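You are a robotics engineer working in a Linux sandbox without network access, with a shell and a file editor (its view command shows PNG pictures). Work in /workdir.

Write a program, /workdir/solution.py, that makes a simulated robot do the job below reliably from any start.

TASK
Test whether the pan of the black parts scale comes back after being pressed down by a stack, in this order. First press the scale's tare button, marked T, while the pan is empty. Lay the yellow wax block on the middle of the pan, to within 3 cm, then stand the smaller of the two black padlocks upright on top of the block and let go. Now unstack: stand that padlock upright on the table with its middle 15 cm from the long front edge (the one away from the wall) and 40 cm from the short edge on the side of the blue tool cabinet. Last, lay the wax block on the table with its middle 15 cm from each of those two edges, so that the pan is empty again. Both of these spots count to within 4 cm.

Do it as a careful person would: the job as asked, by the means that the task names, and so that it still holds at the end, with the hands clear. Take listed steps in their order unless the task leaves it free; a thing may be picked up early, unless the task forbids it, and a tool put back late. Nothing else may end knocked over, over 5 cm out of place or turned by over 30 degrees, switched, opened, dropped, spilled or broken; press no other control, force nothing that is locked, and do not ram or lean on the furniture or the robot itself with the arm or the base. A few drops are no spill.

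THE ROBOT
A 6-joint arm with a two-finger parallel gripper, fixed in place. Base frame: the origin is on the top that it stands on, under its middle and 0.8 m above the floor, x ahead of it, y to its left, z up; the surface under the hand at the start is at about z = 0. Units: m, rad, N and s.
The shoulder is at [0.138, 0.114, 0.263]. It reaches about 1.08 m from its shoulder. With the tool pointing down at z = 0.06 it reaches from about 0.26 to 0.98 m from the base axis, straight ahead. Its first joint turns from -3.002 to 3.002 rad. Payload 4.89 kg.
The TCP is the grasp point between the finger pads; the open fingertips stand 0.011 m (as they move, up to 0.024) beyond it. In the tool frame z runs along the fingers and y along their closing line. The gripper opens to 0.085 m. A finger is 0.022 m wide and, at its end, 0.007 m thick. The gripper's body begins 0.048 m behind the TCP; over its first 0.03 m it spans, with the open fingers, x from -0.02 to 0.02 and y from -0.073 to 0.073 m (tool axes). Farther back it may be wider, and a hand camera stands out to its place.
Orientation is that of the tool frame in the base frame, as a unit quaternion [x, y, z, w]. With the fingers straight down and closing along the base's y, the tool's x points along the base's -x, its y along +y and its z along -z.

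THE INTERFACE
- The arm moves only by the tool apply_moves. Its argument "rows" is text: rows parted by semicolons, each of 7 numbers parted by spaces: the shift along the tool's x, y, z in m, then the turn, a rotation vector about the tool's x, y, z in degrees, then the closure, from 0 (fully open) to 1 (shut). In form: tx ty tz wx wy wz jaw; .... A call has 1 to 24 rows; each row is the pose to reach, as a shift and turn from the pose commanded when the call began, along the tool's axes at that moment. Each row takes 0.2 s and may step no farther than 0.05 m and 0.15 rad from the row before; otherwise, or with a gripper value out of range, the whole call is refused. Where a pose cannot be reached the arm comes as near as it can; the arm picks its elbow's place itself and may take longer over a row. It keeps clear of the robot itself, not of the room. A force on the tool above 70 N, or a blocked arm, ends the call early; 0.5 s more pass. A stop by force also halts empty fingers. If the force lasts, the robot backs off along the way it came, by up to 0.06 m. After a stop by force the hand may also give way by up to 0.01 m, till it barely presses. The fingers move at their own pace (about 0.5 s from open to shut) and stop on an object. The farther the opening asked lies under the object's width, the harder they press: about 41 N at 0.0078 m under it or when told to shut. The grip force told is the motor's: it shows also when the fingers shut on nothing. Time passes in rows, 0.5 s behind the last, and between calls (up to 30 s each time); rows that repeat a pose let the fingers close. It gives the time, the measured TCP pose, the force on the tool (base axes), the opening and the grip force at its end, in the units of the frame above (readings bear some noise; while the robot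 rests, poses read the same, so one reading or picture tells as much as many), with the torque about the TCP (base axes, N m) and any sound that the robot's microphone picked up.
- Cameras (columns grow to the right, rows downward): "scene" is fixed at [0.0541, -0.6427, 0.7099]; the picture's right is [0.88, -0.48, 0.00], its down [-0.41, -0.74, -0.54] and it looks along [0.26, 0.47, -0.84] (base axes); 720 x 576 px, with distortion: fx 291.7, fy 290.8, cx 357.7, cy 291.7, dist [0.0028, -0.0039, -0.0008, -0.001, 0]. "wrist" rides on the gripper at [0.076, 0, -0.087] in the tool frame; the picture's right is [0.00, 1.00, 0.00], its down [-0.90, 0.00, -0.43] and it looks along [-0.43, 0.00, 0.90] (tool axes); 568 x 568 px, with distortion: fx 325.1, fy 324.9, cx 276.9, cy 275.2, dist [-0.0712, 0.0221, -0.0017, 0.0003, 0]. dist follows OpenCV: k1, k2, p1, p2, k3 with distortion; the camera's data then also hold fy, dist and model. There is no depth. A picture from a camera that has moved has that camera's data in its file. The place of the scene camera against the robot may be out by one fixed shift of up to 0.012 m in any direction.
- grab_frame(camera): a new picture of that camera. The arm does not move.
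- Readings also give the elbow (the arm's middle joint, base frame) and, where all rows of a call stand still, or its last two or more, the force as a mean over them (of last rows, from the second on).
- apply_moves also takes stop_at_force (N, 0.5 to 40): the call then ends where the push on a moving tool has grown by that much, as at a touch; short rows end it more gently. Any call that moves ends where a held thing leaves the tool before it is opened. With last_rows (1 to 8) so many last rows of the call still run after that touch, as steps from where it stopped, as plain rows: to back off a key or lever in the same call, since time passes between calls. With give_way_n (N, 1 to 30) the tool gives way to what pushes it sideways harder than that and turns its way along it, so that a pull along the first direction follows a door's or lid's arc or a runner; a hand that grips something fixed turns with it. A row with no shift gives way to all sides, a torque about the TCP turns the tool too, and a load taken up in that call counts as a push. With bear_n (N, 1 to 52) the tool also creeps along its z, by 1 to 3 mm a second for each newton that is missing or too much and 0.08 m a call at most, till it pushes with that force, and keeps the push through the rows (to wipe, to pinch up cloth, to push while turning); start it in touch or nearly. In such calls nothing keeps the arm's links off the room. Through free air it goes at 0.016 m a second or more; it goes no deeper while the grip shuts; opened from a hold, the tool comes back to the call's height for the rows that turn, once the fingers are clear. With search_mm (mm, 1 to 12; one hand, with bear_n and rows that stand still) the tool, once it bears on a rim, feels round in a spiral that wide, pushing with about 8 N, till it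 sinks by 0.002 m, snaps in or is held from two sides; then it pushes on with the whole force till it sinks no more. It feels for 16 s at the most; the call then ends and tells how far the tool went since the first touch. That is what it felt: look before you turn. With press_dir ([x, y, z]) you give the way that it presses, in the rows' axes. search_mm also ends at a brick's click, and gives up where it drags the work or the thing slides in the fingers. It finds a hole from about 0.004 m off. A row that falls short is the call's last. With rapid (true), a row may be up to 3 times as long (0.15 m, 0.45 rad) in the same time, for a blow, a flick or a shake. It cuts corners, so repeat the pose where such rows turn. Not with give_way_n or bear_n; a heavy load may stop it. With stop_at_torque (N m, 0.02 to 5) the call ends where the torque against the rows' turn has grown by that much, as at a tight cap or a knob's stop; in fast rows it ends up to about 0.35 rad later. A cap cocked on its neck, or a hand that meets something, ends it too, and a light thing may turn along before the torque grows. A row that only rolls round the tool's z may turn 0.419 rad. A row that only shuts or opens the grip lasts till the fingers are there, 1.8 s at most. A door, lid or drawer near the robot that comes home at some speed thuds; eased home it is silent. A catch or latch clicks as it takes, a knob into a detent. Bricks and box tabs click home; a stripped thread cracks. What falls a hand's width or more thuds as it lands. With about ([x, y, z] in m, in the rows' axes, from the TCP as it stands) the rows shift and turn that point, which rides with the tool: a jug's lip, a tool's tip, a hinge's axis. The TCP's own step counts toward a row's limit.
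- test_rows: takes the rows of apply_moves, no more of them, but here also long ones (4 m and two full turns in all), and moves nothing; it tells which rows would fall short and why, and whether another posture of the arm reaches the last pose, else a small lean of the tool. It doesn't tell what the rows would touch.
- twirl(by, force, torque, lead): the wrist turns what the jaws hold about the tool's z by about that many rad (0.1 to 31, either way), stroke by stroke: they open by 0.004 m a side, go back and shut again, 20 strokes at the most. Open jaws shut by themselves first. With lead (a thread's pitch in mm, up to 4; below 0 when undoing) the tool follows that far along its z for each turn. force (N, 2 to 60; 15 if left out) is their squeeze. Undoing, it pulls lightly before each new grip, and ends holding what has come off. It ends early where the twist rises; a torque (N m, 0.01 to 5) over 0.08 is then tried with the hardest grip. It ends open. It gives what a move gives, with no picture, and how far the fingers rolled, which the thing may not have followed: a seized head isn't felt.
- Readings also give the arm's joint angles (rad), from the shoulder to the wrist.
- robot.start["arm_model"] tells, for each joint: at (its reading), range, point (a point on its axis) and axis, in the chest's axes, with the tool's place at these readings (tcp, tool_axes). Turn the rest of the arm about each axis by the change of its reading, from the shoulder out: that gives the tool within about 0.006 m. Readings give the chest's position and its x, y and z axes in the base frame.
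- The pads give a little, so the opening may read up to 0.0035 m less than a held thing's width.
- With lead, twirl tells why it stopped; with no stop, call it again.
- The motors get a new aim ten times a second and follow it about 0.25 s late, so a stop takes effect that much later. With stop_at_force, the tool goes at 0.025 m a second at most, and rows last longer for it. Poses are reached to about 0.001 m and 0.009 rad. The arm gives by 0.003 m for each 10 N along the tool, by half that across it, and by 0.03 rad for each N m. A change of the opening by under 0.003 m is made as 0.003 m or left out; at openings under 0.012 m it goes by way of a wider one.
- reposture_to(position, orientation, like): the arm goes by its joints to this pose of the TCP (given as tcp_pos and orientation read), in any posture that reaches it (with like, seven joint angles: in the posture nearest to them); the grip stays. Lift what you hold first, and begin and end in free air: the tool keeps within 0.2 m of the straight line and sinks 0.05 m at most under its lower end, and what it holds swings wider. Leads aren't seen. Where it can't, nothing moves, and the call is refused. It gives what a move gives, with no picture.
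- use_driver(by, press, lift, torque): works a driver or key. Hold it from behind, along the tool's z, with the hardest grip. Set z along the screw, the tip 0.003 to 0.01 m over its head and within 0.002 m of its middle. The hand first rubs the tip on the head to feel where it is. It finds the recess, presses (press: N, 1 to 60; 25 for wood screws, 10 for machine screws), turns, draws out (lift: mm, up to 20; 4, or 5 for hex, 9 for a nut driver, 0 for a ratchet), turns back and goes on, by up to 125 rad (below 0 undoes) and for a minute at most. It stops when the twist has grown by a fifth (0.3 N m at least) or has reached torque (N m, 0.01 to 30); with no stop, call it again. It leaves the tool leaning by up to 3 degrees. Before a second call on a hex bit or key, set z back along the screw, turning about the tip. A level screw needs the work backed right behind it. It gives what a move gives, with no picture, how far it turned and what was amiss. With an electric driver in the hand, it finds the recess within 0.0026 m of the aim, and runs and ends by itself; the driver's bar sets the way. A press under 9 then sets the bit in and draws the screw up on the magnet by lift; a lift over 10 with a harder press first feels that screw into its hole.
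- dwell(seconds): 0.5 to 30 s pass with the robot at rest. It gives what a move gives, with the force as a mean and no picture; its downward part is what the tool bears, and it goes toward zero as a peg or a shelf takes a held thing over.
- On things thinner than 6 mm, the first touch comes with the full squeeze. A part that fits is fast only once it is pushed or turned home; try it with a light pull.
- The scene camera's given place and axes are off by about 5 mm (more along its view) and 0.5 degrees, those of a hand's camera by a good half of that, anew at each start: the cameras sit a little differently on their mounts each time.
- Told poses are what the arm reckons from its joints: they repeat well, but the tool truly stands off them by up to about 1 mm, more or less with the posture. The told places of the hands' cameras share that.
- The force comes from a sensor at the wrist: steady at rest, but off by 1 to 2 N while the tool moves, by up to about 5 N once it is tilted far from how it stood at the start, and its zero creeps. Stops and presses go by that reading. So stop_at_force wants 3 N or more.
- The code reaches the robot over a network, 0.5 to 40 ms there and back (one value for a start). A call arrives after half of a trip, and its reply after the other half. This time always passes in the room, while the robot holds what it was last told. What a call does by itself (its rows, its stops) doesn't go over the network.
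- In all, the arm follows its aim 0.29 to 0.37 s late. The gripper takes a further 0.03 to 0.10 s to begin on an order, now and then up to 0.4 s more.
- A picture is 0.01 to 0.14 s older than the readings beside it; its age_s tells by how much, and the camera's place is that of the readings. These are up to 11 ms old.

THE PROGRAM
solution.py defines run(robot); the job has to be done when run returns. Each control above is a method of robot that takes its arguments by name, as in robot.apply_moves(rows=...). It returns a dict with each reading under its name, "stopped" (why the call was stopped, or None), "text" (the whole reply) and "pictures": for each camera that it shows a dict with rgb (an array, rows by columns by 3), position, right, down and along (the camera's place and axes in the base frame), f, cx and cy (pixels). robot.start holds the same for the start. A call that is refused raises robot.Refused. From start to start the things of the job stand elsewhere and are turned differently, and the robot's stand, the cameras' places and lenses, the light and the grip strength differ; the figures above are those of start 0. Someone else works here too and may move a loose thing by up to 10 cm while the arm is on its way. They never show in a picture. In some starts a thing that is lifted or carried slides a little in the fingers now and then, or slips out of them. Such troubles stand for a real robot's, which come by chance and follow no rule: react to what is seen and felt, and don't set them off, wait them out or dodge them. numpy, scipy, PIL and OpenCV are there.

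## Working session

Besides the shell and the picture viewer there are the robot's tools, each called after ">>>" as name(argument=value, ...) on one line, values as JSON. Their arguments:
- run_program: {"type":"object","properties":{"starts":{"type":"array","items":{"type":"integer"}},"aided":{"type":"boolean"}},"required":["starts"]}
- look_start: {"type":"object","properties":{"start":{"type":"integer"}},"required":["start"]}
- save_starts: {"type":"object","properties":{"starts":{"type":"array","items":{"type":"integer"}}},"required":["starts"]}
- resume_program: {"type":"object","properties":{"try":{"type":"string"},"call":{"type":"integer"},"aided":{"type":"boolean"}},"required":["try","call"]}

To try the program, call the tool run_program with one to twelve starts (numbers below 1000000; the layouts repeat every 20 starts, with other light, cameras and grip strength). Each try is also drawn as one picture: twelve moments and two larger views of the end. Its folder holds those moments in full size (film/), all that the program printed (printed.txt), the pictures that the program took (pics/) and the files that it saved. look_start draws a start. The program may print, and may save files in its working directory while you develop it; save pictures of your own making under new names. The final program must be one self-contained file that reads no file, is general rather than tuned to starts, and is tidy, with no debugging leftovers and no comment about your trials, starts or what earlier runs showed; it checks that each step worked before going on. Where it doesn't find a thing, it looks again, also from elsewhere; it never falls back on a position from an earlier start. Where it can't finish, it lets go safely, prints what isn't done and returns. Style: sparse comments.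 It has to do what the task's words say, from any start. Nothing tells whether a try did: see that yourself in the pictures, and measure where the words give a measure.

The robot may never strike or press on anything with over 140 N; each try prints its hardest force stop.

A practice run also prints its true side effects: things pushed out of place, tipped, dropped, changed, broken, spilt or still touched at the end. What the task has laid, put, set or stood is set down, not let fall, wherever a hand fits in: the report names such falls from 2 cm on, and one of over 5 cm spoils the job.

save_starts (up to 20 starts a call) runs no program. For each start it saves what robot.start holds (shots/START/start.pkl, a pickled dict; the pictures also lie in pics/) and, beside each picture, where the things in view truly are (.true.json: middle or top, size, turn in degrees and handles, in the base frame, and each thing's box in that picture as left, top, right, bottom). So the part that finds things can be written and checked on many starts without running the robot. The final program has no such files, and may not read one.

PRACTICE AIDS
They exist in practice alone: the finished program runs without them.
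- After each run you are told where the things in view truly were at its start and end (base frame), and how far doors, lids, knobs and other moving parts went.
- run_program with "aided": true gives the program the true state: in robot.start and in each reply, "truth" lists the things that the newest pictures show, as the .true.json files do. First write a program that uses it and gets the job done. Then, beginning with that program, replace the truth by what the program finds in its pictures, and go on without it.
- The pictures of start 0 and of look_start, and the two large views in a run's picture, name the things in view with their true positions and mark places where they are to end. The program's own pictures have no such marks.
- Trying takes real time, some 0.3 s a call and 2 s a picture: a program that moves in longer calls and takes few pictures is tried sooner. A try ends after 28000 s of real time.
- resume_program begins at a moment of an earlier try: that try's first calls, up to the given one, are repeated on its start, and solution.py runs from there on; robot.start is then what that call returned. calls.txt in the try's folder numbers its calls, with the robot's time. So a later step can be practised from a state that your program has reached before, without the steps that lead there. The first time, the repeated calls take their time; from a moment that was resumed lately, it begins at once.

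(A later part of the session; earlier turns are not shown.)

```bash
cd /workdir && sed -n 940,1407p solution.py
```

```text
                and (self.table is None or self.table.from_wall(self.arm.wrist(pose)).min() > WALL_GAP))

    def camera_pose(self, eye, heading):
        pose = np.r_[eye, heading, TILT, 0]
        pose[:3] -= tool_axes(pose) @ CAMERA
        gap = self.table.from_wall(pose[:3]) - WALL_GAP if self.table else 0
        if gap < -0.02:
            pose[:3] += (gap + 0.02) * direction(self.table.place[3] + np.pi / 2)
        return pose if gap > 0.02 and pose[0] > 0.1 else at_height(pose, max(pose[2], TALL))

    def aim_camera(self, eye, headings=HEADINGS):
        """Straight down from this place, or from as near to it as the arm comes."""
        arm, heading = self.arm, self.arm.pose[3]
        for share in np.linspace(0, 1, 21):
            poses = [self.camera_pose(eye + share * (AHEAD - eye) * [1, 1, 0], turn) for turn in headings]
            poses = [arm.unwound(pose) for pose in poses if self.allowed(pose)]
            if poses:
                arm.opening = OPEN
                arm.travel(min(poses, key=lambda pose: abs(pose[3] - heading)), HIGH)
                return
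            headings = HEADINGS
        raise Failed("the hand camera cannot get there")

    def look(self, eye, headings=HEADINGS):
        self.aim_camera(eye, headings)
        return self.snap()

    def calibrate(self):
        pictures = []
        for *offset, heading in ((0.06, -0.16, 0.3, 20), (-0.04, -0.14, 0.33, 80),
                                 (0.04, -0.04, 0.3, 140), (-0.02, -0.08, 0.33, 200)):
            self.aim_camera(AHEAD + offset, [heading * DEG])
            pictures.append(self.picture("wrist"))
        self.mount = mount_error(pictures)

    def lookouts(self, height):
        """Places from which the part of the table ahead of the robot is seen."""
        spots = placed(self.table.place, grid(np.linspace(-0.66, 0.66, 8), [-0.28, 0.04], [height]))
        offsets = spots[:, :2] - self.arm.hub[:2]
        radius = np.linalg.norm(offsets, axis=1)
        return list(spots[(radius > 0.28) & (radius < 1.1) & (offsets[:, 0] > 0.3 * radius)])

    def sweep(self, height):
        spots = self.lookouts(height)
        while spots:
            spots.sort(key=lambda spot: -apart(spot, self.arm.position))
            yield self.look(spots.pop())

    def support(self, points, wax=None):
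        """The height on which a thing would rest at each point, or -1 off the table."""
        heights = np.where(self.table.inset(points) > 0, 0.0, -1.0)
        heights[self.scale.covers(points)] = SCALE[2]
        if wax:
            heights[wax.covers(points, -0.002)] = wax.top
        return heights

    def locate(self, name, glimpse, inspect, leads):
        """Looks closely at each lead, then searches the table. Only then does a doubtful sighting near a lead count."""
        def further(height):
            checked = []
            for view in self.sweep(height):
                for lead in likeliest(glimpse(view), 2):
                    if all(apart(lead.place, place) > 0.05 for place in checked):
                        checked.append(lead.place)
                        yield lead

        for height in (0.3, 0.38):
            doubtful = []
            for thing, sure in map(inspect, itertools.chain(leads, further(height))):
                if sure:
                    return thing
                if thing and any(apart(thing.place, lead.place) < 0.13 for lead in leads):
                    doubtful.append(thing)
            if doubtful:
                return best_of(doubtful, 0)
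        raise Failed(f"the {name} was not found")

    def inspect_scale(self, lead):
        scale = best_of(find_scale(self.look(lead.place[:3] + 0.3 * UP)), 0.45)
        if scale:
            view = self.look(placed(scale.place, BUTTON) + 0.17 * UP)
            scale = best_of([fit_button(view, scale.place)], 0.1)
        return scale, scale and scale.score > 0.2

    def glimpse_wax(self, view):
        return find_wax(view, self.support)

    def inspect_wax(self, lead):
        for offset in ([0, 0, 0.28], [-0.06, 0.03, 0.34]):
            wax = best_of(self.glimpse_wax(self.look(lead.place[:3] + offset)), 0.55)
            if wax and wax.score > 0.75:
                return wax, True
        return wax, False

    def weighed(self, views, padlock):
        """A padlock may have fallen onto something flat, but what stood there before is not to be taken for it."""
        ground = self.clutter.below(padlock.place[None, :3], self.clutter.fixed)[0]
        if ground > 0 and padlock.place[2] == 0:
            if ground > 0.045 or apart(padlock.place, self.padlock.place) > 0.15:
                padlock.score *= 0.6
            elif padlock.score > 0.4:
                raised = [replace(padlock, place=padlock.place + [0, 0, z, 0]) for z in (0.005, 0.009)]
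                padlock = best_of([padlock] + [fit_padlock(views, guess) for guess in raised], 0)
        return replace(padlock, score=padlock.score * (0.85 if padlock.stance == ON_EDGE else 1))

    def small_padlocks(self, views, middle, reach, stances):
        """Fits of the small padlock, without those that the bigger one explains as well."""
        def without(bigger):
            return [padlock for padlock in found if not any(big.covers(padlock.centre, 0.008) for big in bigger)]

        found = find_padlocks(views, lambda points: self.support(points, self.wax), middle, reach, stances)
        if self.clutter:
            return [self.weighed(views, padlock) for padlock in without(self.bigger)]
        found = [replace(padlock, score=padlock.score * on_bare_wood(views, padlock)) for padlock in found]
        bigger = [big for padlock in likeliest(found, 3)
                  if (big := fit_padlock(views, replace(padlock, size=BIG_PADLOCK))).score > 0.87 * padlock.score]
        self.bigger += bigger
        return without(bigger)

    def glimpse_padlock(self, view, stances=(UPRIGHT, FLAT)):
        return self.small_padlocks([view], view.eye, 0.2, stances)

    def inspect_padlock(self, lead):
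        for _ in range(3):
            eye = lead.place[:3] + 0.235 * UP
            views = [self.look(eye)]
            heading = self.arm.pose[3]
            views += [self.look(eye + turn_z(heading) @ [-0.06, side, 0], [heading]) for side in (-0.06, 0.06)]
            if apart(self.wax.place, eye) < 0.15:
                self.wax = best_of(self.glimpse_wax(views[0]), 0.55) or self.wax
            lead = best_of(self.small_padlocks(views, eye, 0.15, STANCES if self.clutter else STANCES[:2]), 0.45)
            if not lead or apart(lead.place, eye) < 0.05:
                break
        return lead, lead and lead.score > 0.8

    def find_wax(self, leads=None):
        self.wax = self.locate("wax block", self.glimpse_wax, self.inspect_wax, [self.wax] if leads is None else leads)
        return self.wax

    def find_padlock(self, leads=None):
        self.padlock = self.locate("small padlock", self.glimpse_padlock, self.inspect_padlock,
                                   [self.padlock] if leads is None else leads)
        return self.padlock

    def survey(self):
        scenes, views = [View(self.robot.start["pictures"]["scene"], focal=110)], []
        for side in (0, -0.25, 0.25):
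            views.append(self.look(AHEAD + [0, side, 0.36]))
            scenes.append(View(self.picture("scene"), focal=110))
            self.table = find_table(scenes + views)
            if self.table:
                break
        else:
            raise Failed("the table was not found")
        visited = [views[-1].eye]
        while spots := [spot for spot in self.lookouts(0.36) if all(apart(spot, seen) > 0.1 for seen in visited)]:
            visited.append(min(spots, key=lambda spot: apart(spot, visited[-1]) + apart(spot, self.arm.hub)))
            views.append(self.look(visited[-1]))
            self.table = find_table(scenes + views) or self.table
        self.table.end = cabinet_end(scenes + views, self.table)
        if not self.table.end:
            raise Failed("the blue tool cabinet was not found")
        for inset in (0.1, 0.25, None):
            self.table, clearness = fit_table(views, self.table)
            if clearness > 0.3:
                return views
            if inset:
                views.append(self.look(self.table.point(inset, inset) + 0.4 * UP))
        raise Failed("the table's edges were not found")

    def explore(self):
        self.calibrate()
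        views = self.survey()

        def leads(glimpse):
            return likeliest([thing for view in views for thing in glimpse(view)], 3)

        self.scale = self.locate("scale", find_scale, self.inspect_scale, leads(find_scale))
        self.wax = best_of(leads(self.glimpse_wax), 0.75) or self.find_wax([])
        self.find_padlock(leads(lambda view: self.glimpse_padlock(view, [UPRIGHT])))
        self.clutter = Clutter(self.table, views)
        self.clutter.level(self.scale, 0, 0.025)
        self.clutter.level(self.scale, SCALE[2], 0.003)
        self.clutter.fixed[self.clutter.distance(placed(self.scale.place, BUTTON)) < 0.016] = BUTTON[2] + 0.008
        self.clutter.level(self.padlock, 0, 0.016)
        self.bigger = likeliest([big for big in self.bigger if apart(big.place, self.padlock.place) > 0.04], 1, 0.9)
        for big in self.bigger:
            self.clutter.level(big, 2 * big.top, 0.008)

    # handling

    def strain(self, pose, *openings, spare=1.0):
        """A cost for how deep the hand would reach into other things."""
        if not self.allowed(pose, spare):
            return np.inf
        return 3000 * max(self.depth(pose, np.vstack([hand_points(opening) for opening in openings])), 0)

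    def depth(self, pose, points):
        housings = self.arm.wrist(pose)[:, None] + grid([-0.04, 0, 0.04], [-0.04, 0, 0.04], [-0.065])
        points = np.r_[pose[:3] + points @ tool_axes(pose).T, housings.reshape(-1, 3)]
        return (self.clutter.below(points, self.clutter.heights) - points[:, 2]).max()

    def free_spot(self, thing):
        """A place nearby with bare wood all round, where the hand can turn freely."""
        clutter = self.clutter
        return clutter.cheapest(clutter.distance(thing.place) + 10 * np.maximum(0.09 - clutter.room(), 0)
                                + 10 * np.maximum(abs(clutter.distance(self.arm.hub) - 0.58) - 0.12, 0)
                                + (clutter.distance(self.table.point(*PADLOCK_SPOT)) < 0.08))

    def touch_pose(self, point):
        """A pose in which the edge of the shut fingers meets a point."""
        poses = [np.r_[point, heading, 32 * DEG, 0] for heading in HEADINGS]
        poses = [np.r_[point - tool_axes(pose) @ [-0.011, 0, fingertip(0)], pose[3:]] for pose in poses]
        poses = [self.arm.unwound(pose) for pose in poses if self.allowed(pose, 1.2)]
        if not poses:
            raise Failed("the fingertips do not reach there")
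        return min(poses, key=lambda pose: self.strain(at_height(pose, pose[2] + 0.01), 0)
                   + abs(pose[3] - self.arm.pose[3]) + 3 * (not self.allowed(pose, 3)))

    def draw_out(self, padlock):
        """Slides a hemmed-in padlock under the fingertips to where it has room."""
        arm, clutter = self.arm, self.clutter
        way, room = clutter.distance(padlock.place), clutter.room(SCALE[2] * self.scale.covers(padlock.centre))
        shift = clutter.cheapest(way + 4 * np.maximum(0.065 - room, 0) + (way > 0.05))[:2] - padlock.place[:2]
        aim = self.touch_pose(np.r_[padlock.place[:2], padlock.top])
        arm.grip(0)
        arm.travel(at_height(aim, aim[2] + 0.03), HIGH)
        if arm.vertical(aim[2] - 0.012, 0.1, stop_at_force=4):
            arm.follow(eased([arm.pose, arm.pose + np.r_[shift, 0, 0, 0, 0]], 0.1),
                       bear_n=6, press_dir=(-UP @ arm.axes).tolist())
        arm.vertical(HIGH)

    def best_release(self, grasp, spot):
        heading = self.arm.unwound(grasp.pose)[3]

        def cost(pose):
            strain = self.strain(pose, grasp.opening, spare=1.4)
            if strain < np.inf and grasp.thing.lying and not grasp.rights:
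                laid = replace(grasp.thing, place=np.r_[spot, pose[3] - grasp.quarter * np.pi / 2])
                again = grasp_of(laid, 2, 0.002, STEEP)
                strain += self.strain(again.pose, again.opening, spare=2.0)
            if strain == np.inf:
                return strain
            return strain + abs(self.arm.unwound(pose)[3] - heading) + 3 * (not self.allowed(pose, 2.5))

        return min(((cost(pose), pose) for pose in (grasp.release(spot, turn) for turn in HEADINGS)),
                   key=lambda option: option[0])

    def plan(self, thing, spot):
        """The best pair of a grasp and a pose to let go in."""
        best, least = None, np.inf
        for cost, grasp in grasps(thing):
            if cost >= least:
                break
            cost += self.strain(grasp.pose, grasp.opening, grasp.width)
            cost += sum(25 for pose in self.missed
                        if apart(pose, grasp.pose) < 0.02 and abs(np.sin(pose[3] - grasp.pose[3])) < 0.3)
            if cost < least:
                extra, release = self.best_release(grasp, spot)
                if cost + extra < least:
                    best, least = (grasp, release), cost + extra
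        if best is None:
            raise Failed("the thing lies where the hand cannot take it")
        return best

    def approach(self, thing, spot):
        """Hovers over the thing until it is seen where the hand is aimed. None if it has gone."""
        for _ in range(5):
            grasp, release = self.plan(thing, spot)
            self.arm.travel(at_height(grasp.pose, grasp.pose[2] + 0.06),
                            HIGH if apart(grasp.pose, self.arm.pose) > 0.02
                            or abs(wrap(grasp.pose[3] - self.arm.pose[3])) > 0.3 else 0)
            view = self.snap()
            if not view.shows(thing.centre, 0.012):
                return grasp, release
            if thing.size is WAX:
                seen = best_of(self.glimpse_wax(view), 0.6)
            else:
                seen = best_of([fit_padlock([view], thing)], 0.3 * thing.score)
            if not seen:
                return None
            still = apart(seen.place, thing.place) < 0.004 and abs(np.sin(seen.place[3] - thing.place[3])) < 0.12
            if still:
                return grasp, release
            thing.place = seen.place
        return None

    def holding(self):
        return self.grasp is not None and self.arm.reading["grip_width"] > self.arm.opening + 0.002

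    def take(self, grasp):
        arm = self.arm
        arm.grip(grasp.opening)
        if arm.line(grasp.pose, stop_at_force=6):
            if arm.position[2] > grasp.pose[2] + 0.007:
                return False
            arm.vertical(arm.position[2] + 0.003)
        width = arm.grip(max(grasp.width - 0.009, 0))
        if not arm.opening + 0.002 < width < grasp.width + 0.003:
            return False
        self.grasp = grasp
        return True

    def low_path(self, start, end):
        """Poses along the safest route; the wrist does most of its turning where the arm is not stretched."""
        arm, clutter = self.arm, self.clutter
        radius, to_button = clutter.distance(arm.hub), clutter.distance(placed(self.scale.place, BUTTON))
        farthest = max(apart(start, arm.hub), apart(end, arm.hub), 0.85)
        barred = (radius < 0.36) | (radius > farthest) | (self.table.from_wall(clutter.points) < WALL_GAP + 0.04)
        way = clutter.route(start, end, 30 * barred + 20 * np.exp(-to_button / 0.03))
        x, y = (way - arm.hub[:2]).T
        swing = np.arctan2(y, x) - np.arctan2(arm.side, np.hypot(x, y))
        swing -= swing[0]
        share = np.cumsum(ramp(np.hypot(x, y), 0.85, 0.7) + 0.02)
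        share = ramp(share, share[0], share[-1])
        path = start + share[:, None] * (end - start)
        path[:, :2], path[:, 4] = way, start[4]
        path[:, 3] += swing - share * swing[-1]
        return np.r_[path, np.linspace(path[-1], end, 8)]

    def carry(self, release):
        """Low over the table to just above the release. False if the thing is lost."""
        arm, grasp = self.arm, self.grasp
        start, end = arm.pose, arm.unwound(release)
        path = self.low_path(start, end)
        if arm.passable(path):
            load = grasp.held + grid(*[(-1, 0, 1)] * 3) * [0.04, 0.04, grasp.thing.size[2] / 2] @ tool_axes(grasp.pose)
            points = np.r_[hand_points(grasp.opening), load]
            heights = ndimage.maximum_filter1d([pose[2] + self.depth(pose, points) + 0.025 for pose in path], 7)
            path[:, 2] = ndimage.uniform_filter1d(np.maximum(heights, 0.075), 5)
            poses = legs([start, path[0]]) + eased(path, 0.5)
        else:
            poses = arm.way(at_height(end, HIGH), HIGH)
        stopped = arm.follow(poses + legs([poses[-1], at_height(end, end[2] + 0.016)]))
        return not stopped and self.holding()

    def set_down(self, z=0.015):
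        """Lowers the load until it touches, to this height at most."""
        stopped = self.arm.vertical(z, 0.1, stop_at_force=4)
        return "force" in str(stopped) and self.holding()

    def in_the_air(self, spot):
        """Whether the spot was on top of the block and the block has moved."""
        return spot[2] > WAX[2] and apart(self.wax.place, spot) > 0.011

    def check_block(self):
        """Looks down past the load, and from a step back if the block is not where it was."""
        view, hover = self.snap(), self.arm.pose
        if unmoved(view, self.wax):
            return
        wax = best_of(self.glimpse_wax(view), 0.75)
        if not wax:
            self.arm.line(hover + np.r_[(AHEAD[:2] - hover[:2]) * 0.09 / apart(AHEAD, hover), 0, 0, 0, 0], 0.5)
            wax = best_of(self.glimpse_wax(self.snap()), 0.55)
            self.arm.line(hover, 0.5)
        self.wax = wax or self.wax

    def deliver(self, release, spot):
        """Sets the held thing down on the spot, or on the table if the block has gone from under that."""
        if not self.carry(release):
            return False
        if spot[2] > WAX[2]:
            self.check_block()
        if not self.holding():
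            return False
        if self.in_the_air(spot):
            self.clutter.occupy([self.wax])
            spot = self.free_spot(self.wax)
            return self.deliver(self.best_release(self.grasp, spot)[1], spot)
        return self.set_down(release[2] - spot[2] - 0.015)

    def let_go(self, opening):
        self.arm.grip(opening)
        self.grasp = None
        self.arm.vertical(max(HIGH, self.arm.position[2]))

    def transfer(self, thing, spot):
        """One go at bringing a thing to the spot, or at standing it up first. True if it was set down."""
        self.clutter.occupy(other for other in (self.wax, self.padlock) if other is not thing)
        if thing.lying:
            spot = self.free_spot(thing)
        aim = self.approach(thing, spot)
        if not aim:
            return False
        grasp, release = aim
        hemmed_in = self.strain(grasp.pose, grasp.opening + 0.004) or any(
            apart(pose, grasp.pose) < 0.02 for pose in self.missed)
        self.drew_out = thing.stance in (FLAT, PROPPED) and hemmed_in and not self.drew_out
        if self.drew_out:
            self.draw_out(thing)
            return False
        if not self.take(grasp):
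            self.missed.append(grasp.pose)
            self.let_go(grasp.opening)
            return False
        done = self.deliver(release, spot) or (self.holding() and self.set_down())
        centre = self.arm.position + self.arm.axes @ grasp.held
        thing.place = np.r_[centre[:2], done * max(centre[2] - thing.size[2] / 2, 0), thing.place[3]]
        self.let_go(grasp.opening)
        return done

    def put(self, find, spot, tolerance, set_down=False):
        """Goes on until the thing is seen resting on the spot. False if the spot has lost its footing."""
        for _ in range(18):
            thing = find()
            there = apart(thing.place, spot) < tolerance and abs(thing.place[2] - spot[2]) < 0.014
            if set_down and there and not thing.lying:
                return True
            if self.in_the_air(spot):
                return False
            set_down = self.transfer(thing, spot)
        raise Failed("it would not come to rest in its place")

    def make_safe(self):
        if self.holding():
            self.set_down()
        self.let_go(self.grasp.opening if self.grasp else self.arm.opening)

    # the steps

    def tare(self):
        arm = self.arm
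        if self.scale.covers(self.wax.centre, 0.02) or self.scale.covers(self.padlock.centre):
            raise Failed("the pan is not empty")
        aim = self.touch_pose(placed(self.scale.place, BUTTON))
        arm.grip(0)
        arm.travel(at_height(aim, 0.08), HIGH)
        presses = (0, 0, 12), (0, 0, 25), (5, 0, 25), (-5, 0, 25), (0, 6, 25), (0, -6, 25), (0, 0, 40)
        for ahead, aside, force in presses:
            pose = aim + np.r_[turn_z(aim[3]) @ [ahead, aside, 0] / 1000, 0, 0, 0]
            arm.travel(at_height(pose, pose[2] + 0.012), 0.08)
            arm.vertical(pose[2] - 0.022, 0.08, stop_at_force=force)
            if "click" in str(arm.reading.get("heard")):
                arm.vertical(HIGH)
                return
            arm.vertical(pose[2] + 0.012)
        raise Failed("the button did not click")

    def stack(self):
        pan = placed(self.scale.place, PAN)
        for _ in range(4):
            self.put(self.find_wax, pan, 0.016)
            if self.put(self.find_padlock, self.wax.place[:3] + WAX[2] * UP, 0.018):
                self.wax = best_of(self.glimpse_wax(self.snap()), 0.6) or self.find_wax()
                if apart(self.wax.place, pan) < 0.025:
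                    return
            if self.scale.covers(self.padlock.centre, 0.03):
                self.put(self.find_padlock, self.free_spot(self.padlock), 0.04)
        raise Failed("the block did not stay on the middle of the pan")

    def unstack(self):
        for set_down in (False, True):
            self.put(self.find_padlock, self.table.point(*PADLOCK_SPOT), 0.02 + 0.008 * set_down, set_down)
            self.put(self.find_wax, self.table.point(*WAX_SPOT), 0.02 + 0.008 * set_down, set_down)


def run(robot):
    job = Job(robot)
    steps = [("find the things", job.explore), ("press the tare button", job.tare),
             ("stack the block and the padlock on the pan", job.stack), ("unstack them onto their spots", job.unstack)]
    for index, (_, step) in enumerate(steps):
        try:
            step()
        except (Failed, robot.Refused) as trouble:
            print(f"Not done: {'; '.join(name for name, _ in steps[index:])}. Reason: {trouble}.")
            job.make_safe()
            return
    print("Done.")
```

>>> run_program(starts=[212,313,414,515,616,717,818,919,1020,1123,1226,1329])

```text
start 212: the program ran to its end; ended at 348 s after 186 calls; force stops 0; side effects: none; picture: runs/019_start212/film.png
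truly, at the start (base frame, m): wax block middle [0.816, -0.532, 0.014], turned -125.0 degrees; parts scale pan top [0.989, -0.369, 0.018], turned -45.0 degrees; small padlock middle [0.444, 0.045, 0.017], turned -170.0 degrees; wooden table top top [0.442, 0.018, 0.0], turned -45.0 degrees; large lock nut middle [0.619, -0.307, 0.013], turned -45.0 degrees; twenty-four millimetre spanner middle [0.467, -0.19, 0.005], turned 136.0 degrees; small lock nut middle [0.679, -0.367, 0.012], turned -45.0 degrees; wing nut middle [0.739, -0.428, 0.018], turned -45.0 degrees; big padlock shackle middle [0.634, -0.121, 0.052], slid to 0.0001 (shut 0.0, open 0.011); big padlock middle [0.635, -0.122, 0.019], turned -37.0 degrees; washer middle [0.784, -0.243, 0.015], turned -45.0 degrees
truly, at the end (base frame, m): wax block middle [0.686, -0.63, 0.014], turned -70.0 degrees; parts scale pan top [0.989, -0.369, 0.018], turned -45.0 degrees; small padlock middle [0.509, -0.454, 0.017], turned 110.0 degrees; wooden table top top [0.442, 0.018, 0.0], turned -45.0 degrees; wing nut middle [0.739, -0.428, 0.018], turned -45.0 degrees; parts scale middle [0.976, -0.381, 0.009], turned -45.0 degrees; steel parts dish middle [0.806, -0.24, 0.021], turned -45.0 degrees; bolt middle [0.818, -0.22, 0.023], turned -35.0 degrees
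truly, parts that move: big padlock shackle slides from 0 (shut) to 11 (open) mm: 0.1 at the start, 0.1 to 0.1 on the way, 0.1 at the end; small padlock shackle slides from 0 (shut) to 8 (open) mm: 0.1 at the start, 0.1 to 0.1 on the way, 0.1 at the end; blue padlock shackle slides from 0 (shut) to 9 (open) mm: 0.1 at the start, 0.1 to 0.1 on the way, 0.1 at the end; hasp turns from 0 (shut) to 175 (open) degrees: 0 at the start, 0 to 0 on the way, 0 at the end; green padlock shackle slides from 0 (shut) to 8 (open) mm: 0.1 at the start, 0.1 to 0.1 on the way, 0.1 at the end; parts scale tare button slides from 0 (shut) to 2 (open) mm: -0 at the start, -0 to -0 on the way, -0 at the end; bench lamp switch slides from 0 (shut) to 2 (open) mm: -0 at the start, -0 to -0 on the way, -0 at the end; small padlock cylinder turns from 0 (shut) to 75 (open) degrees: -0 at the start, -0 to -0 on the way, -0 at the end
Done.

start 313: the program ran to its end; ended at 255 s after 134 calls; force stops 0; side effects: none; picture: runs/019_start313/film.png
truly, at the start (base frame, m): parts scale tare button middle [0.919, -0.446, 0.019], slid to -0.0 (shut 0.0, open 0.002); wax block middle [0.667, -0.528, 0.014], turned 151.0 degrees; parts scale pan top [0.953, -0.333, 0.018], turned -45.0 degrees; small padlock middle [0.408, 0.081, 0.017], turned -170.0 degrees; wooden table top top [0.407, 0.053, 0.0], turned -45.0 degrees; small padlock shackle middle [0.409, 0.081, 0.044], slid to 0.0001 (shut 0.0, open 0.008); big padlock shackle middle [0.599, -0.086, 0.052], slid to 0.0001 (shut 0.0, open 0.011); seventeen millimetre spanner middle [0.399, 0.197, 0.003], turned -64.0 degrees; big padlock middle [0.599, -0.086, 0.019], turned -37.0 degrees; twenty-four millimetre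 spanner middle [0.432, -0.155, 0.005], turned 136.0 degrees; nineteen millimetre spanner middle [0.489, 0.224, 0.004], turned -95.0 degrees; twenty-two millimetre spanner middle [0.231, 0.035, 0.004], turned -43.0 degrees; large lock nut middle [0.583, -0.272, 0.013], turned -45.0 degrees
truly, at the end (base frame, m): parts scale tare button middle [0.919, -0.446, 0.019], slid to -0.0 (shut 0.0, open 0.002); wax block middle [0.652, -0.593, 0.014], turned 165.0 degrees; small padlock middle [0.475, -0.418, 0.017], turned -75.0 degrees; wooden table top top [0.407, 0.053, 0.0], turned -45.0 degrees; small padlock shackle middle [0.475, -0.418, 0.044], slid to 0.0001 (shut 0.0, open 0.008); wing nut middle [0.704, -0.392, 0.018], turned -45.0 degrees; small lock nut middle [0.644, -0.332, 0.012], turned -45.0 degrees; large lock nut middle [0.583, -0.272, 0.013], turned -45.0 degrees; washer middle [0.748, -0.208, 0.015], turned -45.0 degrees; parts scale middle [0.941, -0.346, 0.009], turned -45.0 degrees; steel parts dish middle [0.771, -0.205, 0.021], turned -45.0 degrees
truly, parts that move: parts scale tare button slides from 0 (shut) to 2 (open) mm: -0 at the start, -0 to 1.5 on the way, -0 at the end; small padlock shackle slides from 0 (shut) to 8 (open) mm: 0.1 at the start, 0.1 to 0.1 on the way, 0.1 at the end; big padlock shackle slides from 0 (shut) to 11 (open) mm: 0.1 at the start, 0.1 to 0.1 on the way, 0.1 at the end; blue padlock shackle slides from 0 (shut) to 9 (open) mm: 0.1 at the start, 0.1 to 0.1 on the way, 0.1 at the end; bench lamp switch slides from 0 (shut) to 2 (open) mm: -0 at the start, -0 to -0 on the way, -0 at the end
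Done.

start 414: the program ran to its end; ended at 259 s after 138 calls; force stops 0; side effects: none; picture: runs/019_start414/film.png
truly, at the start (base frame, m): parts scale tare button middle [0.919, -0.446, 0.019], slid to -0.0 (shut 0.0, open 0.002); wax block middle [0.703, -0.542, 0.014], turned -55.0 degrees; parts scale pan top [0.953, -0.334, 0.018], turned -45.0 degrees; small padlock middle [0.408, 0.08, 0.017], turned -170.0 degrees; wooden table top top [0.407, 0.053, 0.0], turned -45.0 degrees; twenty-four millimetre spanner middle [0.432, -0.155, 0.005], turned 136.0 degrees; large lock nut middle [0.583, -0.272, 0.013], turned -45.0 degrees; big padlock shackle middle [0.599, -0.086, 0.052], slid to 0.0001 (shut 0.0, open 0.011); big padlock middle [0.599, -0.086, 0.019], turned -37.0 degrees; small lock nut middle [0.643, -0.332, 0.012], turned -45.0 degrees; small padlock shackle middle [0.409, 0.081, 0.044], slid to 0.0001 (shut 0.0, open 0.008); wing nut middle [0.704, -0.392, 0.018], turned -45.0 degrees; washer middle [0.748, -0.208, 0.015], turned -45.0 degrees; twenty-two millimetre spanner middle [0.231, 0.035, 0.004], turned -43.0 degrees; steel parts dish middle [0.771, -0.205, 0.021], turned -45.0 degrees; nut middle [0.778, -0.229, 0.018], turned -45.0 degrees
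truly, at the end (base frame, m): wax block middle [0.653, -0.594, 0.014], turned -75.0 degrees; parts scale pan top [0.953, -0.334, 0.018], turned -45.0 degrees; small padlock middle [0.475, -0.416, 0.017], turned -75.0 degrees; wooden table top top [0.407, 0.053, 0.0], turned -45.0 degrees; wing nut middle [0.704, -0.392, 0.018], turned -45.0 degrees; small padlock shackle middle [0.475, -0.416, 0.044], slid to 0.0001 (shut 0.0, open 0.008); small lock nut middle [0.643, -0.332, 0.012], turned -45.0 degrees; large lock nut middle [0.583, -0.272, 0.013], turned -45.0 degrees; parts scale middle [0.94, -0.346, 0.009], turned -45.0 degrees
truly, parts that move: parts scale tare button slides from 0 (shut) to 2 (open) mm: -0 at the start, -0 to 1.2 on the way, -0 at the end; big padlock shackle slides from 0 (shut) to 11 (open) mm: 0.1 at the start, 0.1 to 0.1 on the way, 0.1 at the end; small padlock shackle slides from 0 (shut) to 8 (open) mm: 0.1 at the start, 0.1 to 0.1 on the way, 0.1 at the end; blue padlock shackle slides from 0 (shut) to 9 (open) mm: 0.1 at the start, 0.1 to 0.1 on the way, 0.1 at the end; bench lamp switch slides from 0 (shut) to 2 (open) mm: -0 at the start, -0 to -0 on the way, -0 at the end
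Done.

start 515: the program ran to its end; ended at 264 s after 139 calls; force stops 0; side effects: none; picture: runs/019_start515/film.png
truly, at the start (base frame, m): parts scale tare button middle [0.919, -0.517, 0.019], slid to -0.0 (shut 0.0, open 0.002); wax block middle [0.492, -0.665, 0.014], turned -11.0 degrees; parts scale pan top [0.953, -0.404, 0.018], turned -45.0 degrees; small padlock middle [0.408, 0.01, 0.017], turned -170.0 degrees; wooden table top top [0.407, -0.018, 0.0], turned -45.0 degrees; large lock nut middle [0.583, -0.343, 0.013], turned -45.0 degrees; big padlock shackle middle [0.599, -0.156, 0.052], slid to 0.0001 (shut 0.0, open 0.011); twenty-four millimetre spanner middle [0.432, -0.225, 0.005], turned 136.0 degrees; big padlock middle [0.599, -0.157, 0.019], turned -37.0 degrees; small lock nut middle [0.644, -0.403, 0.012], turned -45.0 degrees; washer middle [0.748, -0.278, 0.015], turned -45.0 degrees; steel parts dish middle [0.771, -0.275, 0.021], turned -45.0 degrees; wing nut middle [0.704, -0.463, 0.018], turned -45.0 degrees; bolt middle [0.782, -0.256, 0.023], turned -35.0 degrees; nut middle [0.778, -0.3, 0.018], turned -45.0 degrees; small padlock shackle middle [0.409, 0.01, 0.044], slid to 0.0001 (shut 0.0, open 0.008)
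truly, at the end (base frame, m): parts scale tare button middle [0.919, -0.517, 0.019], slid to -0.0 (shut 0.0, open 0.002); wax block middle [0.652, -0.666, 0.014], turned -10.0 degrees; small padlock middle [0.474, -0.489, 0.017], turned -5.0 degrees; wooden table top top [0.407, -0.018, 0.0], turned -45.0 degrees; small padlock shackle middle [0.473, -0.489, 0.044], slid to 0.0001 (shut 0.0, open 0.008); wing nut middle [0.704, -0.463, 0.018], turned -45.0 degrees; small lock nut middle [0.644, -0.403, 0.012], turned -45.0 degrees; parts scale middle [0.941, -0.417, 0.009], turned -45.0 degrees; steel parts dish middle [0.771, -0.275, 0.021], turned -45.0 degrees
truly, parts that move: parts scale tare button slides from 0 (shut) to 2 (open) mm: -0 at the start, -0 to 1.1 on the way, -0 at the end; big padlock shackle slides from 0 (shut) to 11 (open) mm: 0.1 at the start, 0.1 to 0.1 on the way, 0.1 at the end; small padlock shackle slides from 0 (shut) to 8 (open) mm: 0.1 at the start, 0.1 to 0.1 on the way, 0.1 at the end; blue padlock shackle slides from 0 (shut) to 9 (open) mm: 0.1 at the start, 0.1 to 0.1 on the way, 0.1 at the end; bench lamp switch slides from 0 (shut) to 2 (open) mm: -0 at the start, -0 to -0 on the way, -0 at the end
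Done.

start 616: the program ran to its end; ended at 368 s after 188 calls; force stops 0; side effects: none; picture: runs/019_start616/film.png
truly, at the start (base frame, m): parts scale tare button middle [0.954, -0.481, 0.019], slid to -0.0 (shut 0.0, open 0.002); wax block middle [0.571, -0.443, 0.014], turned -119.0 degrees; parts scale pan top [0.989, -0.369, 0.018], turned -45.0 degrees; small padlock middle [0.444, 0.045, 0.017], turned -170.0 degrees; wooden table top top [0.442, 0.018, 0.0], turned -45.0 degrees; twenty-four millimetre spanner middle [0.467, -0.19, 0.005], turned 136.0 degrees; large lock nut middle [0.619, -0.307, 0.013], turned -45.0 degrees
truly, at the end (base frame, m): wax block middle [0.689, -0.631, 0.014], turned -165.0 degrees; small padlock middle [0.511, -0.454, 0.017], turned -5.0 degrees; wooden table top top [0.442, 0.018, 0.0], turned -45.0 degrees; small padlock shackle middle [0.511, -0.454, 0.044], slid to 0.0001 (shut 0.0, open 0.008); wing nut middle [0.739, -0.428, 0.018], turned -45.0 degrees; small lock nut middle [0.679, -0.367, 0.012], turned -45.0 degrees; large lock nut middle [0.619, -0.307, 0.013], turned -45.0 degrees; nut middle [0.813, -0.264, 0.018], turned -45.0 degrees; parts scale middle [0.976, -0.381, 0.009], turned -45.0 degrees; washer middle [0.784, -0.243, 0.015], turned -45.0 degrees
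truly, parts that move: parts scale tare button slides from 0 (shut) to 2 (open) mm: -0 at the start, -0 to 1.1 on the way, -0 at the end; big padlock shackle slides from 0 (shut) to 11 (open) mm: 0.1 at the start, 0.1 to 0.1 on the way, 0.1 at the end; small padlock shackle slides from 0 (shut) to 8 (open) mm: 0.1 at the start, 0.1 to 0.1 on the way, 0.1 at the end; blue padlock shackle slides from 0 (shut) to 9 (open) mm: 0.1 at the start, 0.1 to 0.1 on the way, 0.1 at the end; hasp turns from 0 (shut) to 175 (open) degrees: 0 at the start, 0 to 0 on the way, 0 at the end; bench lamp switch slides from 0 (shut) to 2 (open) mm: -0 at the start, -0 to -0 on the way, -0 at the end; small padlock cylinder turns from 0 (shut) to 75 (open) degrees: -0 at the start, -0 to -0 on the way, -0 at the end
Done.

start 717: the program ran to its end; ended at 268 s after 142 calls; force stops 0; side effects: none; picture: runs/019_start717/film.png
truly, at the start (base frame, m): parts scale tare button middle [0.919, -0.446, 0.019], slid to -0.0 (shut 0.0, open 0.002); wax block middle [0.436, -0.526, 0.014], turned 54.0 degrees; parts scale pan top [0.953, -0.333, 0.018], turned -45.0 degrees; small padlock middle [0.408, 0.081, 0.017], turned -170.0 degrees; wooden table top top [0.407, 0.053, 0.0], turned -45.0 degrees; big padlock shackle middle [0.599, -0.086, 0.052], slid to 0.0001 (shut 0.0, open 0.011); twenty-four millimetre spanner middle [0.432, -0.155, 0.005], turned 136.0 degrees; small padlock shackle middle [0.409, 0.081, 0.044], slid to 0.0001 (shut 0.0, open 0.008); big padlock middle [0.599, -0.086, 0.019], turned -37.0 degrees; twenty-two millimetre spanner middle [0.231, 0.035, 0.004], turned -43.0 degrees; large lock nut middle [0.583, -0.272, 0.013],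 turned -45.0 degrees; seventeen millimetre spanner middle [0.399, 0.197, 0.003], turned -64.0 degrees; nineteen millimetre spanner middle [0.489, 0.224, 0.004], turned -95.0 degrees; small lock nut middle [0.644, -0.332, 0.012], turned -45.0 degrees; washer middle [0.748, -0.208, 0.015], turned -45.0 degrees; bolt middle [0.782, -0.185, 0.023], turned -35.0 degrees
truly, at the end (base frame, m): wax block middle [0.653, -0.598, 0.014], turned 25.0 degrees; parts scale pan top [0.953, -0.333, 0.018], turned -45.0 degrees; small padlock middle [0.473, -0.42, 0.017], turned -75.0 degrees; wooden table top top [0.407, 0.053, 0.0], turned -45.0 degrees; small padlock shackle middle [0.473, -0.42, 0.044], slid to 0.0001 (shut 0.0, open 0.008); wing nut middle [0.704, -0.392, 0.018], turned -45.0 degrees; small lock nut middle [0.644, -0.332, 0.012], turned -45.0 degrees; parts scale middle [0.941, -0.346, 0.009], turned -45.0 degrees
truly, parts that move: parts scale tare button slides from 0 (shut) to 2 (open) mm: -0 at the start, -0 to 1.5 on the way, -0 at the end; big padlock shackle slides from 0 (shut) to 11 (open) mm: 0.1 at the start, 0.1 to 0.1 on the way, 0.1 at the end; small padlock shackle slides from 0 (shut) to 8 (open) mm: 0.1 at the start, 0.1 to 0.1 on the way, 0.1 at the end; blue padlock shackle slides from 0 (shut) to 9 (open) mm: 0.1 at the start, 0.1 to 0.1 on the way, 0.1 at the end; bench lamp switch slides from 0 (shut) to 2 (open) mm: -0 at the start, -0 to -0 on the way, -0 at the end
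Done.

start 818: the program ran to its end; ended at 265 s after 146 calls; force stops 0; side effects: none; picture: runs/019_start818/film.png
truly, at the start (base frame, m): parts scale tare button middle [0.883, -0.41, 0.019], slid to -0.0 (shut 0.0, open 0.002); wax block middle [0.465, -0.46, 0.014], turned -72.0 degrees; parts scale pan top [0.918, -0.298, 0.018], turned -45.0 degrees; small padlock middle [0.373, 0.116, 0.017], turned -170.0 degrees; wooden table top top [0.371, 0.089, 0.0], turned -45.0 degrees; big padlock shackle middle [0.563, -0.05, 0.052], slid to 0.0001 (shut 0.0, open 0.011); big padlock middle [0.564, -0.051, 0.019], turned -37.0 degrees; large lock nut middle [0.548, -0.237, 0.013], turned -45.0 degrees; twenty-four millimetre spanner middle [0.397, -0.119, 0.005], turned 136.0 degrees; washer middle [0.713, -0.172, 0.015], turned -45.0 degrees; small lock nut middle [0.608, -0.297, 0.012], turned -45.0 degrees; bolt middle [0.747, -0.15, 0.023], turned -35.0 degrees; steel parts dish middle [0.735, -0.169, 0.021], turned -45.0 degrees; nut middle [0.743, -0.193, 0.018], turned -45.0 degrees; small padlock shackle middle [0.374, 0.116, 0.044], slid to 0.0001 (shut 0.0, open 0.008); wing nut middle [0.668, -0.357, 0.018], turned -45.0 degrees
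truly, at the end (base frame, m): parts scale tare button middle [0.883, -0.41, 0.019], slid to -0.0 (shut 0.0, open 0.002); wax block middle [0.616, -0.561, 0.014], turned -69.0 degrees; parts scale pan top [0.918, -0.298, 0.018], turned -45.0 degrees; small padlock middle [0.438, -0.384, 0.017], turned -90.0 degrees; wooden table top top [0.371, 0.089, 0.0], turned -45.0 degrees; wing nut middle [0.668, -0.357, 0.018], turned -45.0 degrees; small padlock shackle middle [0.438, -0.383, 0.044], slid to 0.0001 (shut 0.0, open 0.008); small lock nut middle [0.608, -0.297, 0.012], turned -45.0 degrees; parts scale middle [0.905, -0.311, 0.009], turned -45.0 degrees
truly, parts that move: parts scale tare button slides from 0 (shut) to 2 (open) mm: -0 at the start, -0 to 1.2 on the way, -0 at the end; big padlock shackle slides from 0 (shut) to 11 (open) mm: 0.1 at the start, 0.1 to 0.1 on the way, 0.1 at the end; small padlock shackle slides from 0 (shut) to 8 (open) mm: 0.1 at the start, 0.1 to 0.1 on the way, 0.1 at the end; blue padlock shackle slides from 0 (shut) to 9 (open) mm: 0.1 at the start, 0.1 to 0.1 on the way, 0.1 at the end; hasp turns from 0 (shut) to 175 (open) degrees: 0 at the start, 0 to 0 on the way, 0 at the end; bench lamp switch slides from 0 (shut) to 2 (open) mm: -0 at the start, -0 to -0 on the way, -0 at the end
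Done.

start 919: the program ran to its end; ended at 266 s after 134 calls; force stops 0; side effects: none; picture: runs/019_start919/film.png
truly, at the start (base frame, m): parts scale tare button middle [0.919, -0.446, 0.019], slid to -0.0 (shut 0.0, open 0.002); wax block middle [0.425, -0.544, 0.014], turned -48.0 degrees; parts scale pan top [0.953, -0.333, 0.018], turned -45.0 degrees; small padlock middle [0.408, 0.081, 0.017], turned -170.0 degrees; wooden table top top [0.407, 0.053, 0.0], turned -45.0 degrees
truly, at the end (base frame, m): parts scale tare button middle [0.919, -0.446, 0.019], slid to -0.0 (shut 0.0, open 0.002); wax block middle [0.652, -0.595, 0.014], turned -15.0 degrees; small padlock middle [0.475, -0.419, 0.017], turned -75.0 degrees; wooden table top top [0.407, 0.053, 0.0], turned -45.0 degrees; small padlock shackle middle [0.475, -0.418, 0.044], slid to 0.0001 (shut 0.0, open 0.008); wing nut middle [0.704, -0.392, 0.018], turned -45.0 degrees; small lock nut middle [0.644, -0.332, 0.012], turned -45.0 degrees; parts scale middle [0.941, -0.346, 0.009], turned -45.0 degrees; steel parts dish middle [0.771, -0.205, 0.021], turned -45.0 degrees
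truly, parts that move: parts scale tare button slides from 0 (shut) to 2 (open) mm: -0 at the start, -0 to 1.2 on the way, -0 at the end; big padlock shackle slides from 0 (shut) to 11 (open) mm: 0.1 at the start, 0.1 to 0.1 on the way, 0.1 at the end; small padlock shackle slides from 0 (shut) to 8 (open) mm: 0.1 at the start, 0.1 to 0.1 on the way, 0.1 at the end; blue padlock shackle slides from 0 (shut) to 9 (open) mm: 0.1 at the start, 0.1 to 0.1 on the way, 0.1 at the end; hasp turns from 0 (shut) to 175 (open) degrees: 0 at the start, 0 to 0 on the way, 0 at the end; bench lamp switch slides from 0 (shut) to 2 (open) mm: -0 at the start, -0 to -0 on the way, -0 at the end
Done.

start 1020: the program ran to its end; ended at 255 s after 131 calls; force stops 0; side effects: none; picture: runs/019_start1020/film.png
truly, at the start (base frame, m): parts scale tare button middle [0.883, -0.41, 0.019], slid to -0.0 (shut 0.0, open 0.002); wax block middle [0.429, -0.507, 0.014], turned 43.0 degrees; parts scale pan top [0.918, -0.298, 0.018], turned -45.0 degrees; small padlock middle [0.373, 0.116, 0.017], turned -170.0 degrees; wooden table top top [0.371, 0.089, 0.0], turned -45.0 degrees; small padlock shackle middle [0.374, 0.116, 0.044], slid to 0.0001 (shut 0.0, open 0.008); big padlock shackle middle [0.563, -0.05, 0.052], slid to 0.0001 (shut 0.0, open 0.011); big padlock middle [0.564, -0.051, 0.019], turned -37.0 degrees; nineteen millimetre spanner middle [0.454, 0.259, 0.004], turned -95.0 degrees; seventeen millimetre spanner middle [0.363, 0.232, 0.003], turned -64.0 degrees; twenty-four millimetre spanner middle [0.397, -0.119, 0.005], turned 136.0 degrees; twenty-two millimetre spanner middle [0.196, 0.07, 0.004], turned -43.0 degrees; large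 lock nut middle [0.548, -0.237, 0.013], turned -45.0 degrees; bolt middle [0.747, -0.15, 0.023], turned -35.0 degrees; washer middle [0.713, -0.172, 0.015], turned -45.0 degrees; steel parts dish middle [0.735, -0.169, 0.021], turned -45.0 degrees
truly, at the end (base frame, m): wax block middle [0.614, -0.557, 0.014], turned 41.0 degrees; parts scale pan top [0.918, -0.298, 0.018], turned -45.0 degrees; small padlock middle [0.437, -0.381, 0.017], turned -90.0 degrees; wooden table top top [0.371, 0.089, 0.0], turned -45.0 degrees; wing nut middle [0.668, -0.357, 0.018], turned -45.0 degrees; small padlock shackle middle [0.437, -0.381, 0.044], slid to 0.0001 (shut 0.0, open 0.008); small lock nut middle [0.608, -0.297, 0.012], turned -45.0 degrees; large lock nut middle [0.548, -0.237, 0.013], turned -45.0 degrees; parts scale middle [0.905, -0.311, 0.009], turned -45.0 degrees
truly, parts that move: parts scale tare button slides from 0 (shut) to 2 (open) mm: -0 at the start, -0 to 1.7 on the way, -0 at the end; small padlock shackle slides from 0 (shut) to 8 (open) mm: 0.1 at the start, 0.1 to 0.1 on the way, 0.1 at the end; big padlock shackle slides from 0 (shut) to 11 (open) mm: 0.1 at the start, 0.1 to 0.1 on the way, 0.1 at the end; blue padlock shackle slides from 0 (shut) to 9 (open) mm: 0.1 at the start, 0.1 to 0.1 on the way, 0.1 at the end; bench lamp switch slides from 0 (shut) to 2 (open) mm: -0 at the start, -0 to -0 on the way, -0 at the end
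Done.

start 1123: the program ran to its end; ended at 386 s after 204 calls; force stops 0; side effects: none; picture: runs/019_start1123/film.png
truly, at the start (base frame, m): wax block middle [0.705, -0.6, 0.014], turned 172.0 degrees; parts scale pan top [0.918, -0.298, 0.018], turned -45.0 degrees; small padlock middle [0.373, 0.116, 0.017], turned -170.0 degrees; wooden table top top [0.371, 0.089, 0.0], turned -45.0 degrees
truly, at the end (base frame, m): parts scale tare button middle [0.883, -0.41, 0.019], slid to -0.0 (shut 0.0, open 0.002); wax block middle [0.617, -0.561, 0.014], turned 170.0 degrees; small padlock middle [0.44, -0.383, 0.017], turned -100.0 degrees; wooden table top top [0.371, 0.089, 0.0], turned -45.0 degrees; small padlock shackle middle [0.44, -0.382, 0.044], slid to 0.0001 (shut 0.0, open 0.008); wing nut middle [0.668, -0.357, 0.018], turned -45.0 degrees; small lock nut middle [0.608, -0.297, 0.012], turned -45.0 degrees; large lock nut middle [0.548, -0.237, 0.013], turned -45.0 degrees; parts scale middle [0.905, -0.311, 0.009], turned -45.0 degrees
truly, parts that move: big padlock shackle slides from 0 (shut) to 11 (open) mm: 0.1 at the start, 0.1 to 0.1 on the way, 0.1 at the end; small padlock shackle slides from 0 (shut) to 8 (open) mm: 0.1 at the start, 0.1 to 0.1 on the way, 0.1 at the end; blue padlock shackle slides from 0 (shut) to 9 (open) mm: 0.1 at the start, 0.1 to 0.1 on the way, 0.1 at the end; wooden box lid turns from 0 (shut) to 105 (open) degrees: -0 at the start, -0 to -0 on the way, -0 at the end; parts scale tare button slides from 0 (shut) to 2 (open) mm: -0 at the start, -0 to -0 on the way, -0 at the end; bench lamp switch slides from 0 (shut) to 2 (open) mm: -0 at the start, -0 to -0 on the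 way, -0 at the end; small padlock cylinder turns from 0 (shut) to 75 (open) degrees: -0 at the start, -0 to -0 on the way, -0 at the end
Done.

start 1226: the program ran to its end; ended at 543 s after 291 calls; force stops 0; side effects: none; picture: runs/019_start1226/film.png
truly, at the start (base frame, m): parts scale tare button middle [0.883, -0.411, 0.019], slid to -0.0 (shut 0.0, open 0.002); wax block middle [0.407, -0.264, 0.014], turned -86.0 degrees; parts scale pan top [0.918, -0.298, 0.018], turned -45.0 degrees; small padlock middle [0.373, 0.116, 0.017], turned -170.0 degrees; wooden table top top [0.371, 0.088, 0.0], turned -45.0 degrees; small padlock shackle middle [0.374, 0.116, 0.044], slid to 0.0001 (shut 0.0, open 0.008); nineteen millimetre spanner middle [0.454, 0.259, 0.004], turned -95.0 degrees; seventeen millimetre spanner middle [0.364, 0.232, 0.003], turned -64.0 degrees; big padlock shackle middle [0.563, -0.051, 0.052], slid to 0.0001 (shut 0.0, open 0.011); big padlock middle [0.564, -0.051, 0.019], turned -37.0 degrees; twenty-four millimetre spanner middle [0.397, -0.12, 0.005], turned 136.0 degrees; twenty-two millimetre spanner middle [0.196, 0.07, 0.004], turned -43.0 degrees; small padlock key middle [0.298, 0.394, 0.001], turned 25.0 degrees; big padlock key middle [0.241, 0.41, 0.001], turned 65.0 degrees
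truly, at the end (base frame, m): parts scale tare button middle [0.883, -0.411, 0.019], slid to -0.0 (shut 0.0, open 0.002); wax block middle [0.615, -0.56, 0.014], turned -79.0 degrees; parts scale pan top [0.918, -0.298, 0.018], turned -45.0 degrees; small padlock middle [0.438, -0.384, 0.017], turned -174.0 degrees; wing nut middle [0.668, -0.357, 0.018], turned -45.0 degrees; small padlock shackle middle [0.439, -0.383, 0.044], slid to 0.0001 (shut 0.0, open 0.008); parts scale middle [0.905, -0.311, 0.009], turned -45.0 degrees
truly, parts that move: parts scale tare button slides from 0 (shut) to 2 (open) mm: -0 at the start, -0 to 1.7 on the way, -0 at the end; small padlock shackle slides from 0 (shut) to 8 (open) mm: 0.1 at the start, 0.1 to 0.1 on the way, 0.1 at the end; big padlock shackle slides from 0 (shut) to 11 (open) mm: 0.1 at the start, 0.1 to 0.1 on the way, 0.1 at the end; blue padlock shackle slides from 0 (shut) to 9 (open) mm: 0.1 at the start, 0.1 to 0.1 on the way, 0.1 at the end; hasp turns from 0 (shut) to 175 (open) degrees: 0 at the start, 0 to 0 on the way, 0 at the end; degreaser spray trigger turns from 0 (shut) to 20 (open) degrees: -0 at the start, -0 to -0 on the way, -0 at the end; bench lamp switch slides from 0 (shut) to 2 (open) mm: -0 at the start, -0 to -0 on the way, -0 at the end; small padlock cylinder turns from 0 (shut) to 75 (open) degrees: -0 at the start, -0 to -0 on the way, -0 at the end
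Done.

start 1329: the program ran to its end; ended at 426 s after 217 calls; force stops 0; side effects: none; picture: runs/019_start1329/film.png
truly, at the start (base frame, m): parts scale tare button middle [0.883, -0.41, 0.019], slid to -0.0 (shut 0.0, open 0.002); wax block middle [0.654, -0.483, 0.014], turned -62.0 degrees; parts scale pan top [0.918, -0.298, 0.018], turned -45.0 degrees; small padlock middle [0.373, 0.116, 0.017], turned -170.0 degrees; wooden table top top [0.371, 0.089, 0.0], turned -45.0 degrees; large lock nut middle [0.548, -0.237, 0.013], turned -45.0 degrees; small lock nut middle [0.608, -0.297, 0.012], turned -45.0 degrees; wing nut middle [0.668, -0.357, 0.018], turned -45.0 degrees; twenty-four millimetre spanner middle [0.397, -0.119, 0.005], turned 136.0 degrees
truly, at the end (base frame, m): parts scale tare button middle [0.883, -0.41, 0.019], slid to -0.0 (shut 0.0, open 0.002); wax block middle [0.617, -0.558, 0.014], turned -70.0 degrees; parts scale pan top [0.918, -0.298, 0.018], turned -45.0 degrees; small padlock middle [0.44, -0.383, 0.017], turned -169.0 degrees; wing nut middle [0.668, -0.357, 0.018], turned -45.0 degrees; small padlock shackle middle [0.44, -0.384, 0.044], slid to 0.0001 (shut 0.0, open 0.008); small lock nut middle [0.608, -0.297, 0.012], turned -45.0 degrees; large lock nut middle [0.548, -0.237, 0.013], turned -45.0 degrees; parts scale middle [0.905, -0.311, 0.009], turned -45.0 degrees; washer middle [0.713, -0.172, 0.015], turned -45.0 degrees; steel parts dish middle [0.735, -0.169, 0.021], turned -45.0 degrees; bolt middle [0.747, -0.15, 0.023], turned -35.0 degrees
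truly, parts that move: parts scale tare button slides from 0 (shut) to 2 (open) mm: -0 at the start, -0 to 1.5 on the way, -0 at the end; big padlock shackle slides from 0 (shut) to 11 (open) mm: 0.1 at the start, 0.1 to 0.1 on the way, 0.1 at the end; small padlock shackle slides from 0 (shut) to 8 (open) mm: 0.1 at the start, -0 to 0.1 on the way, 0.1 at the end; blue padlock shackle slides from 0 (shut) to 9 (open) mm: 0.1 at the start, 0.1 to 0.1 on the way, 0.1 at the end; bench lamp switch slides from 0 (shut) to 2 (open) mm: -0 at the start, -0 to -0 on the way, -0 at the end; small padlock cylinder turns from 0 (shut) to 75 (open) degrees: -0 at the start, -0 to -0 on the way, -0 at the end
Done.
```

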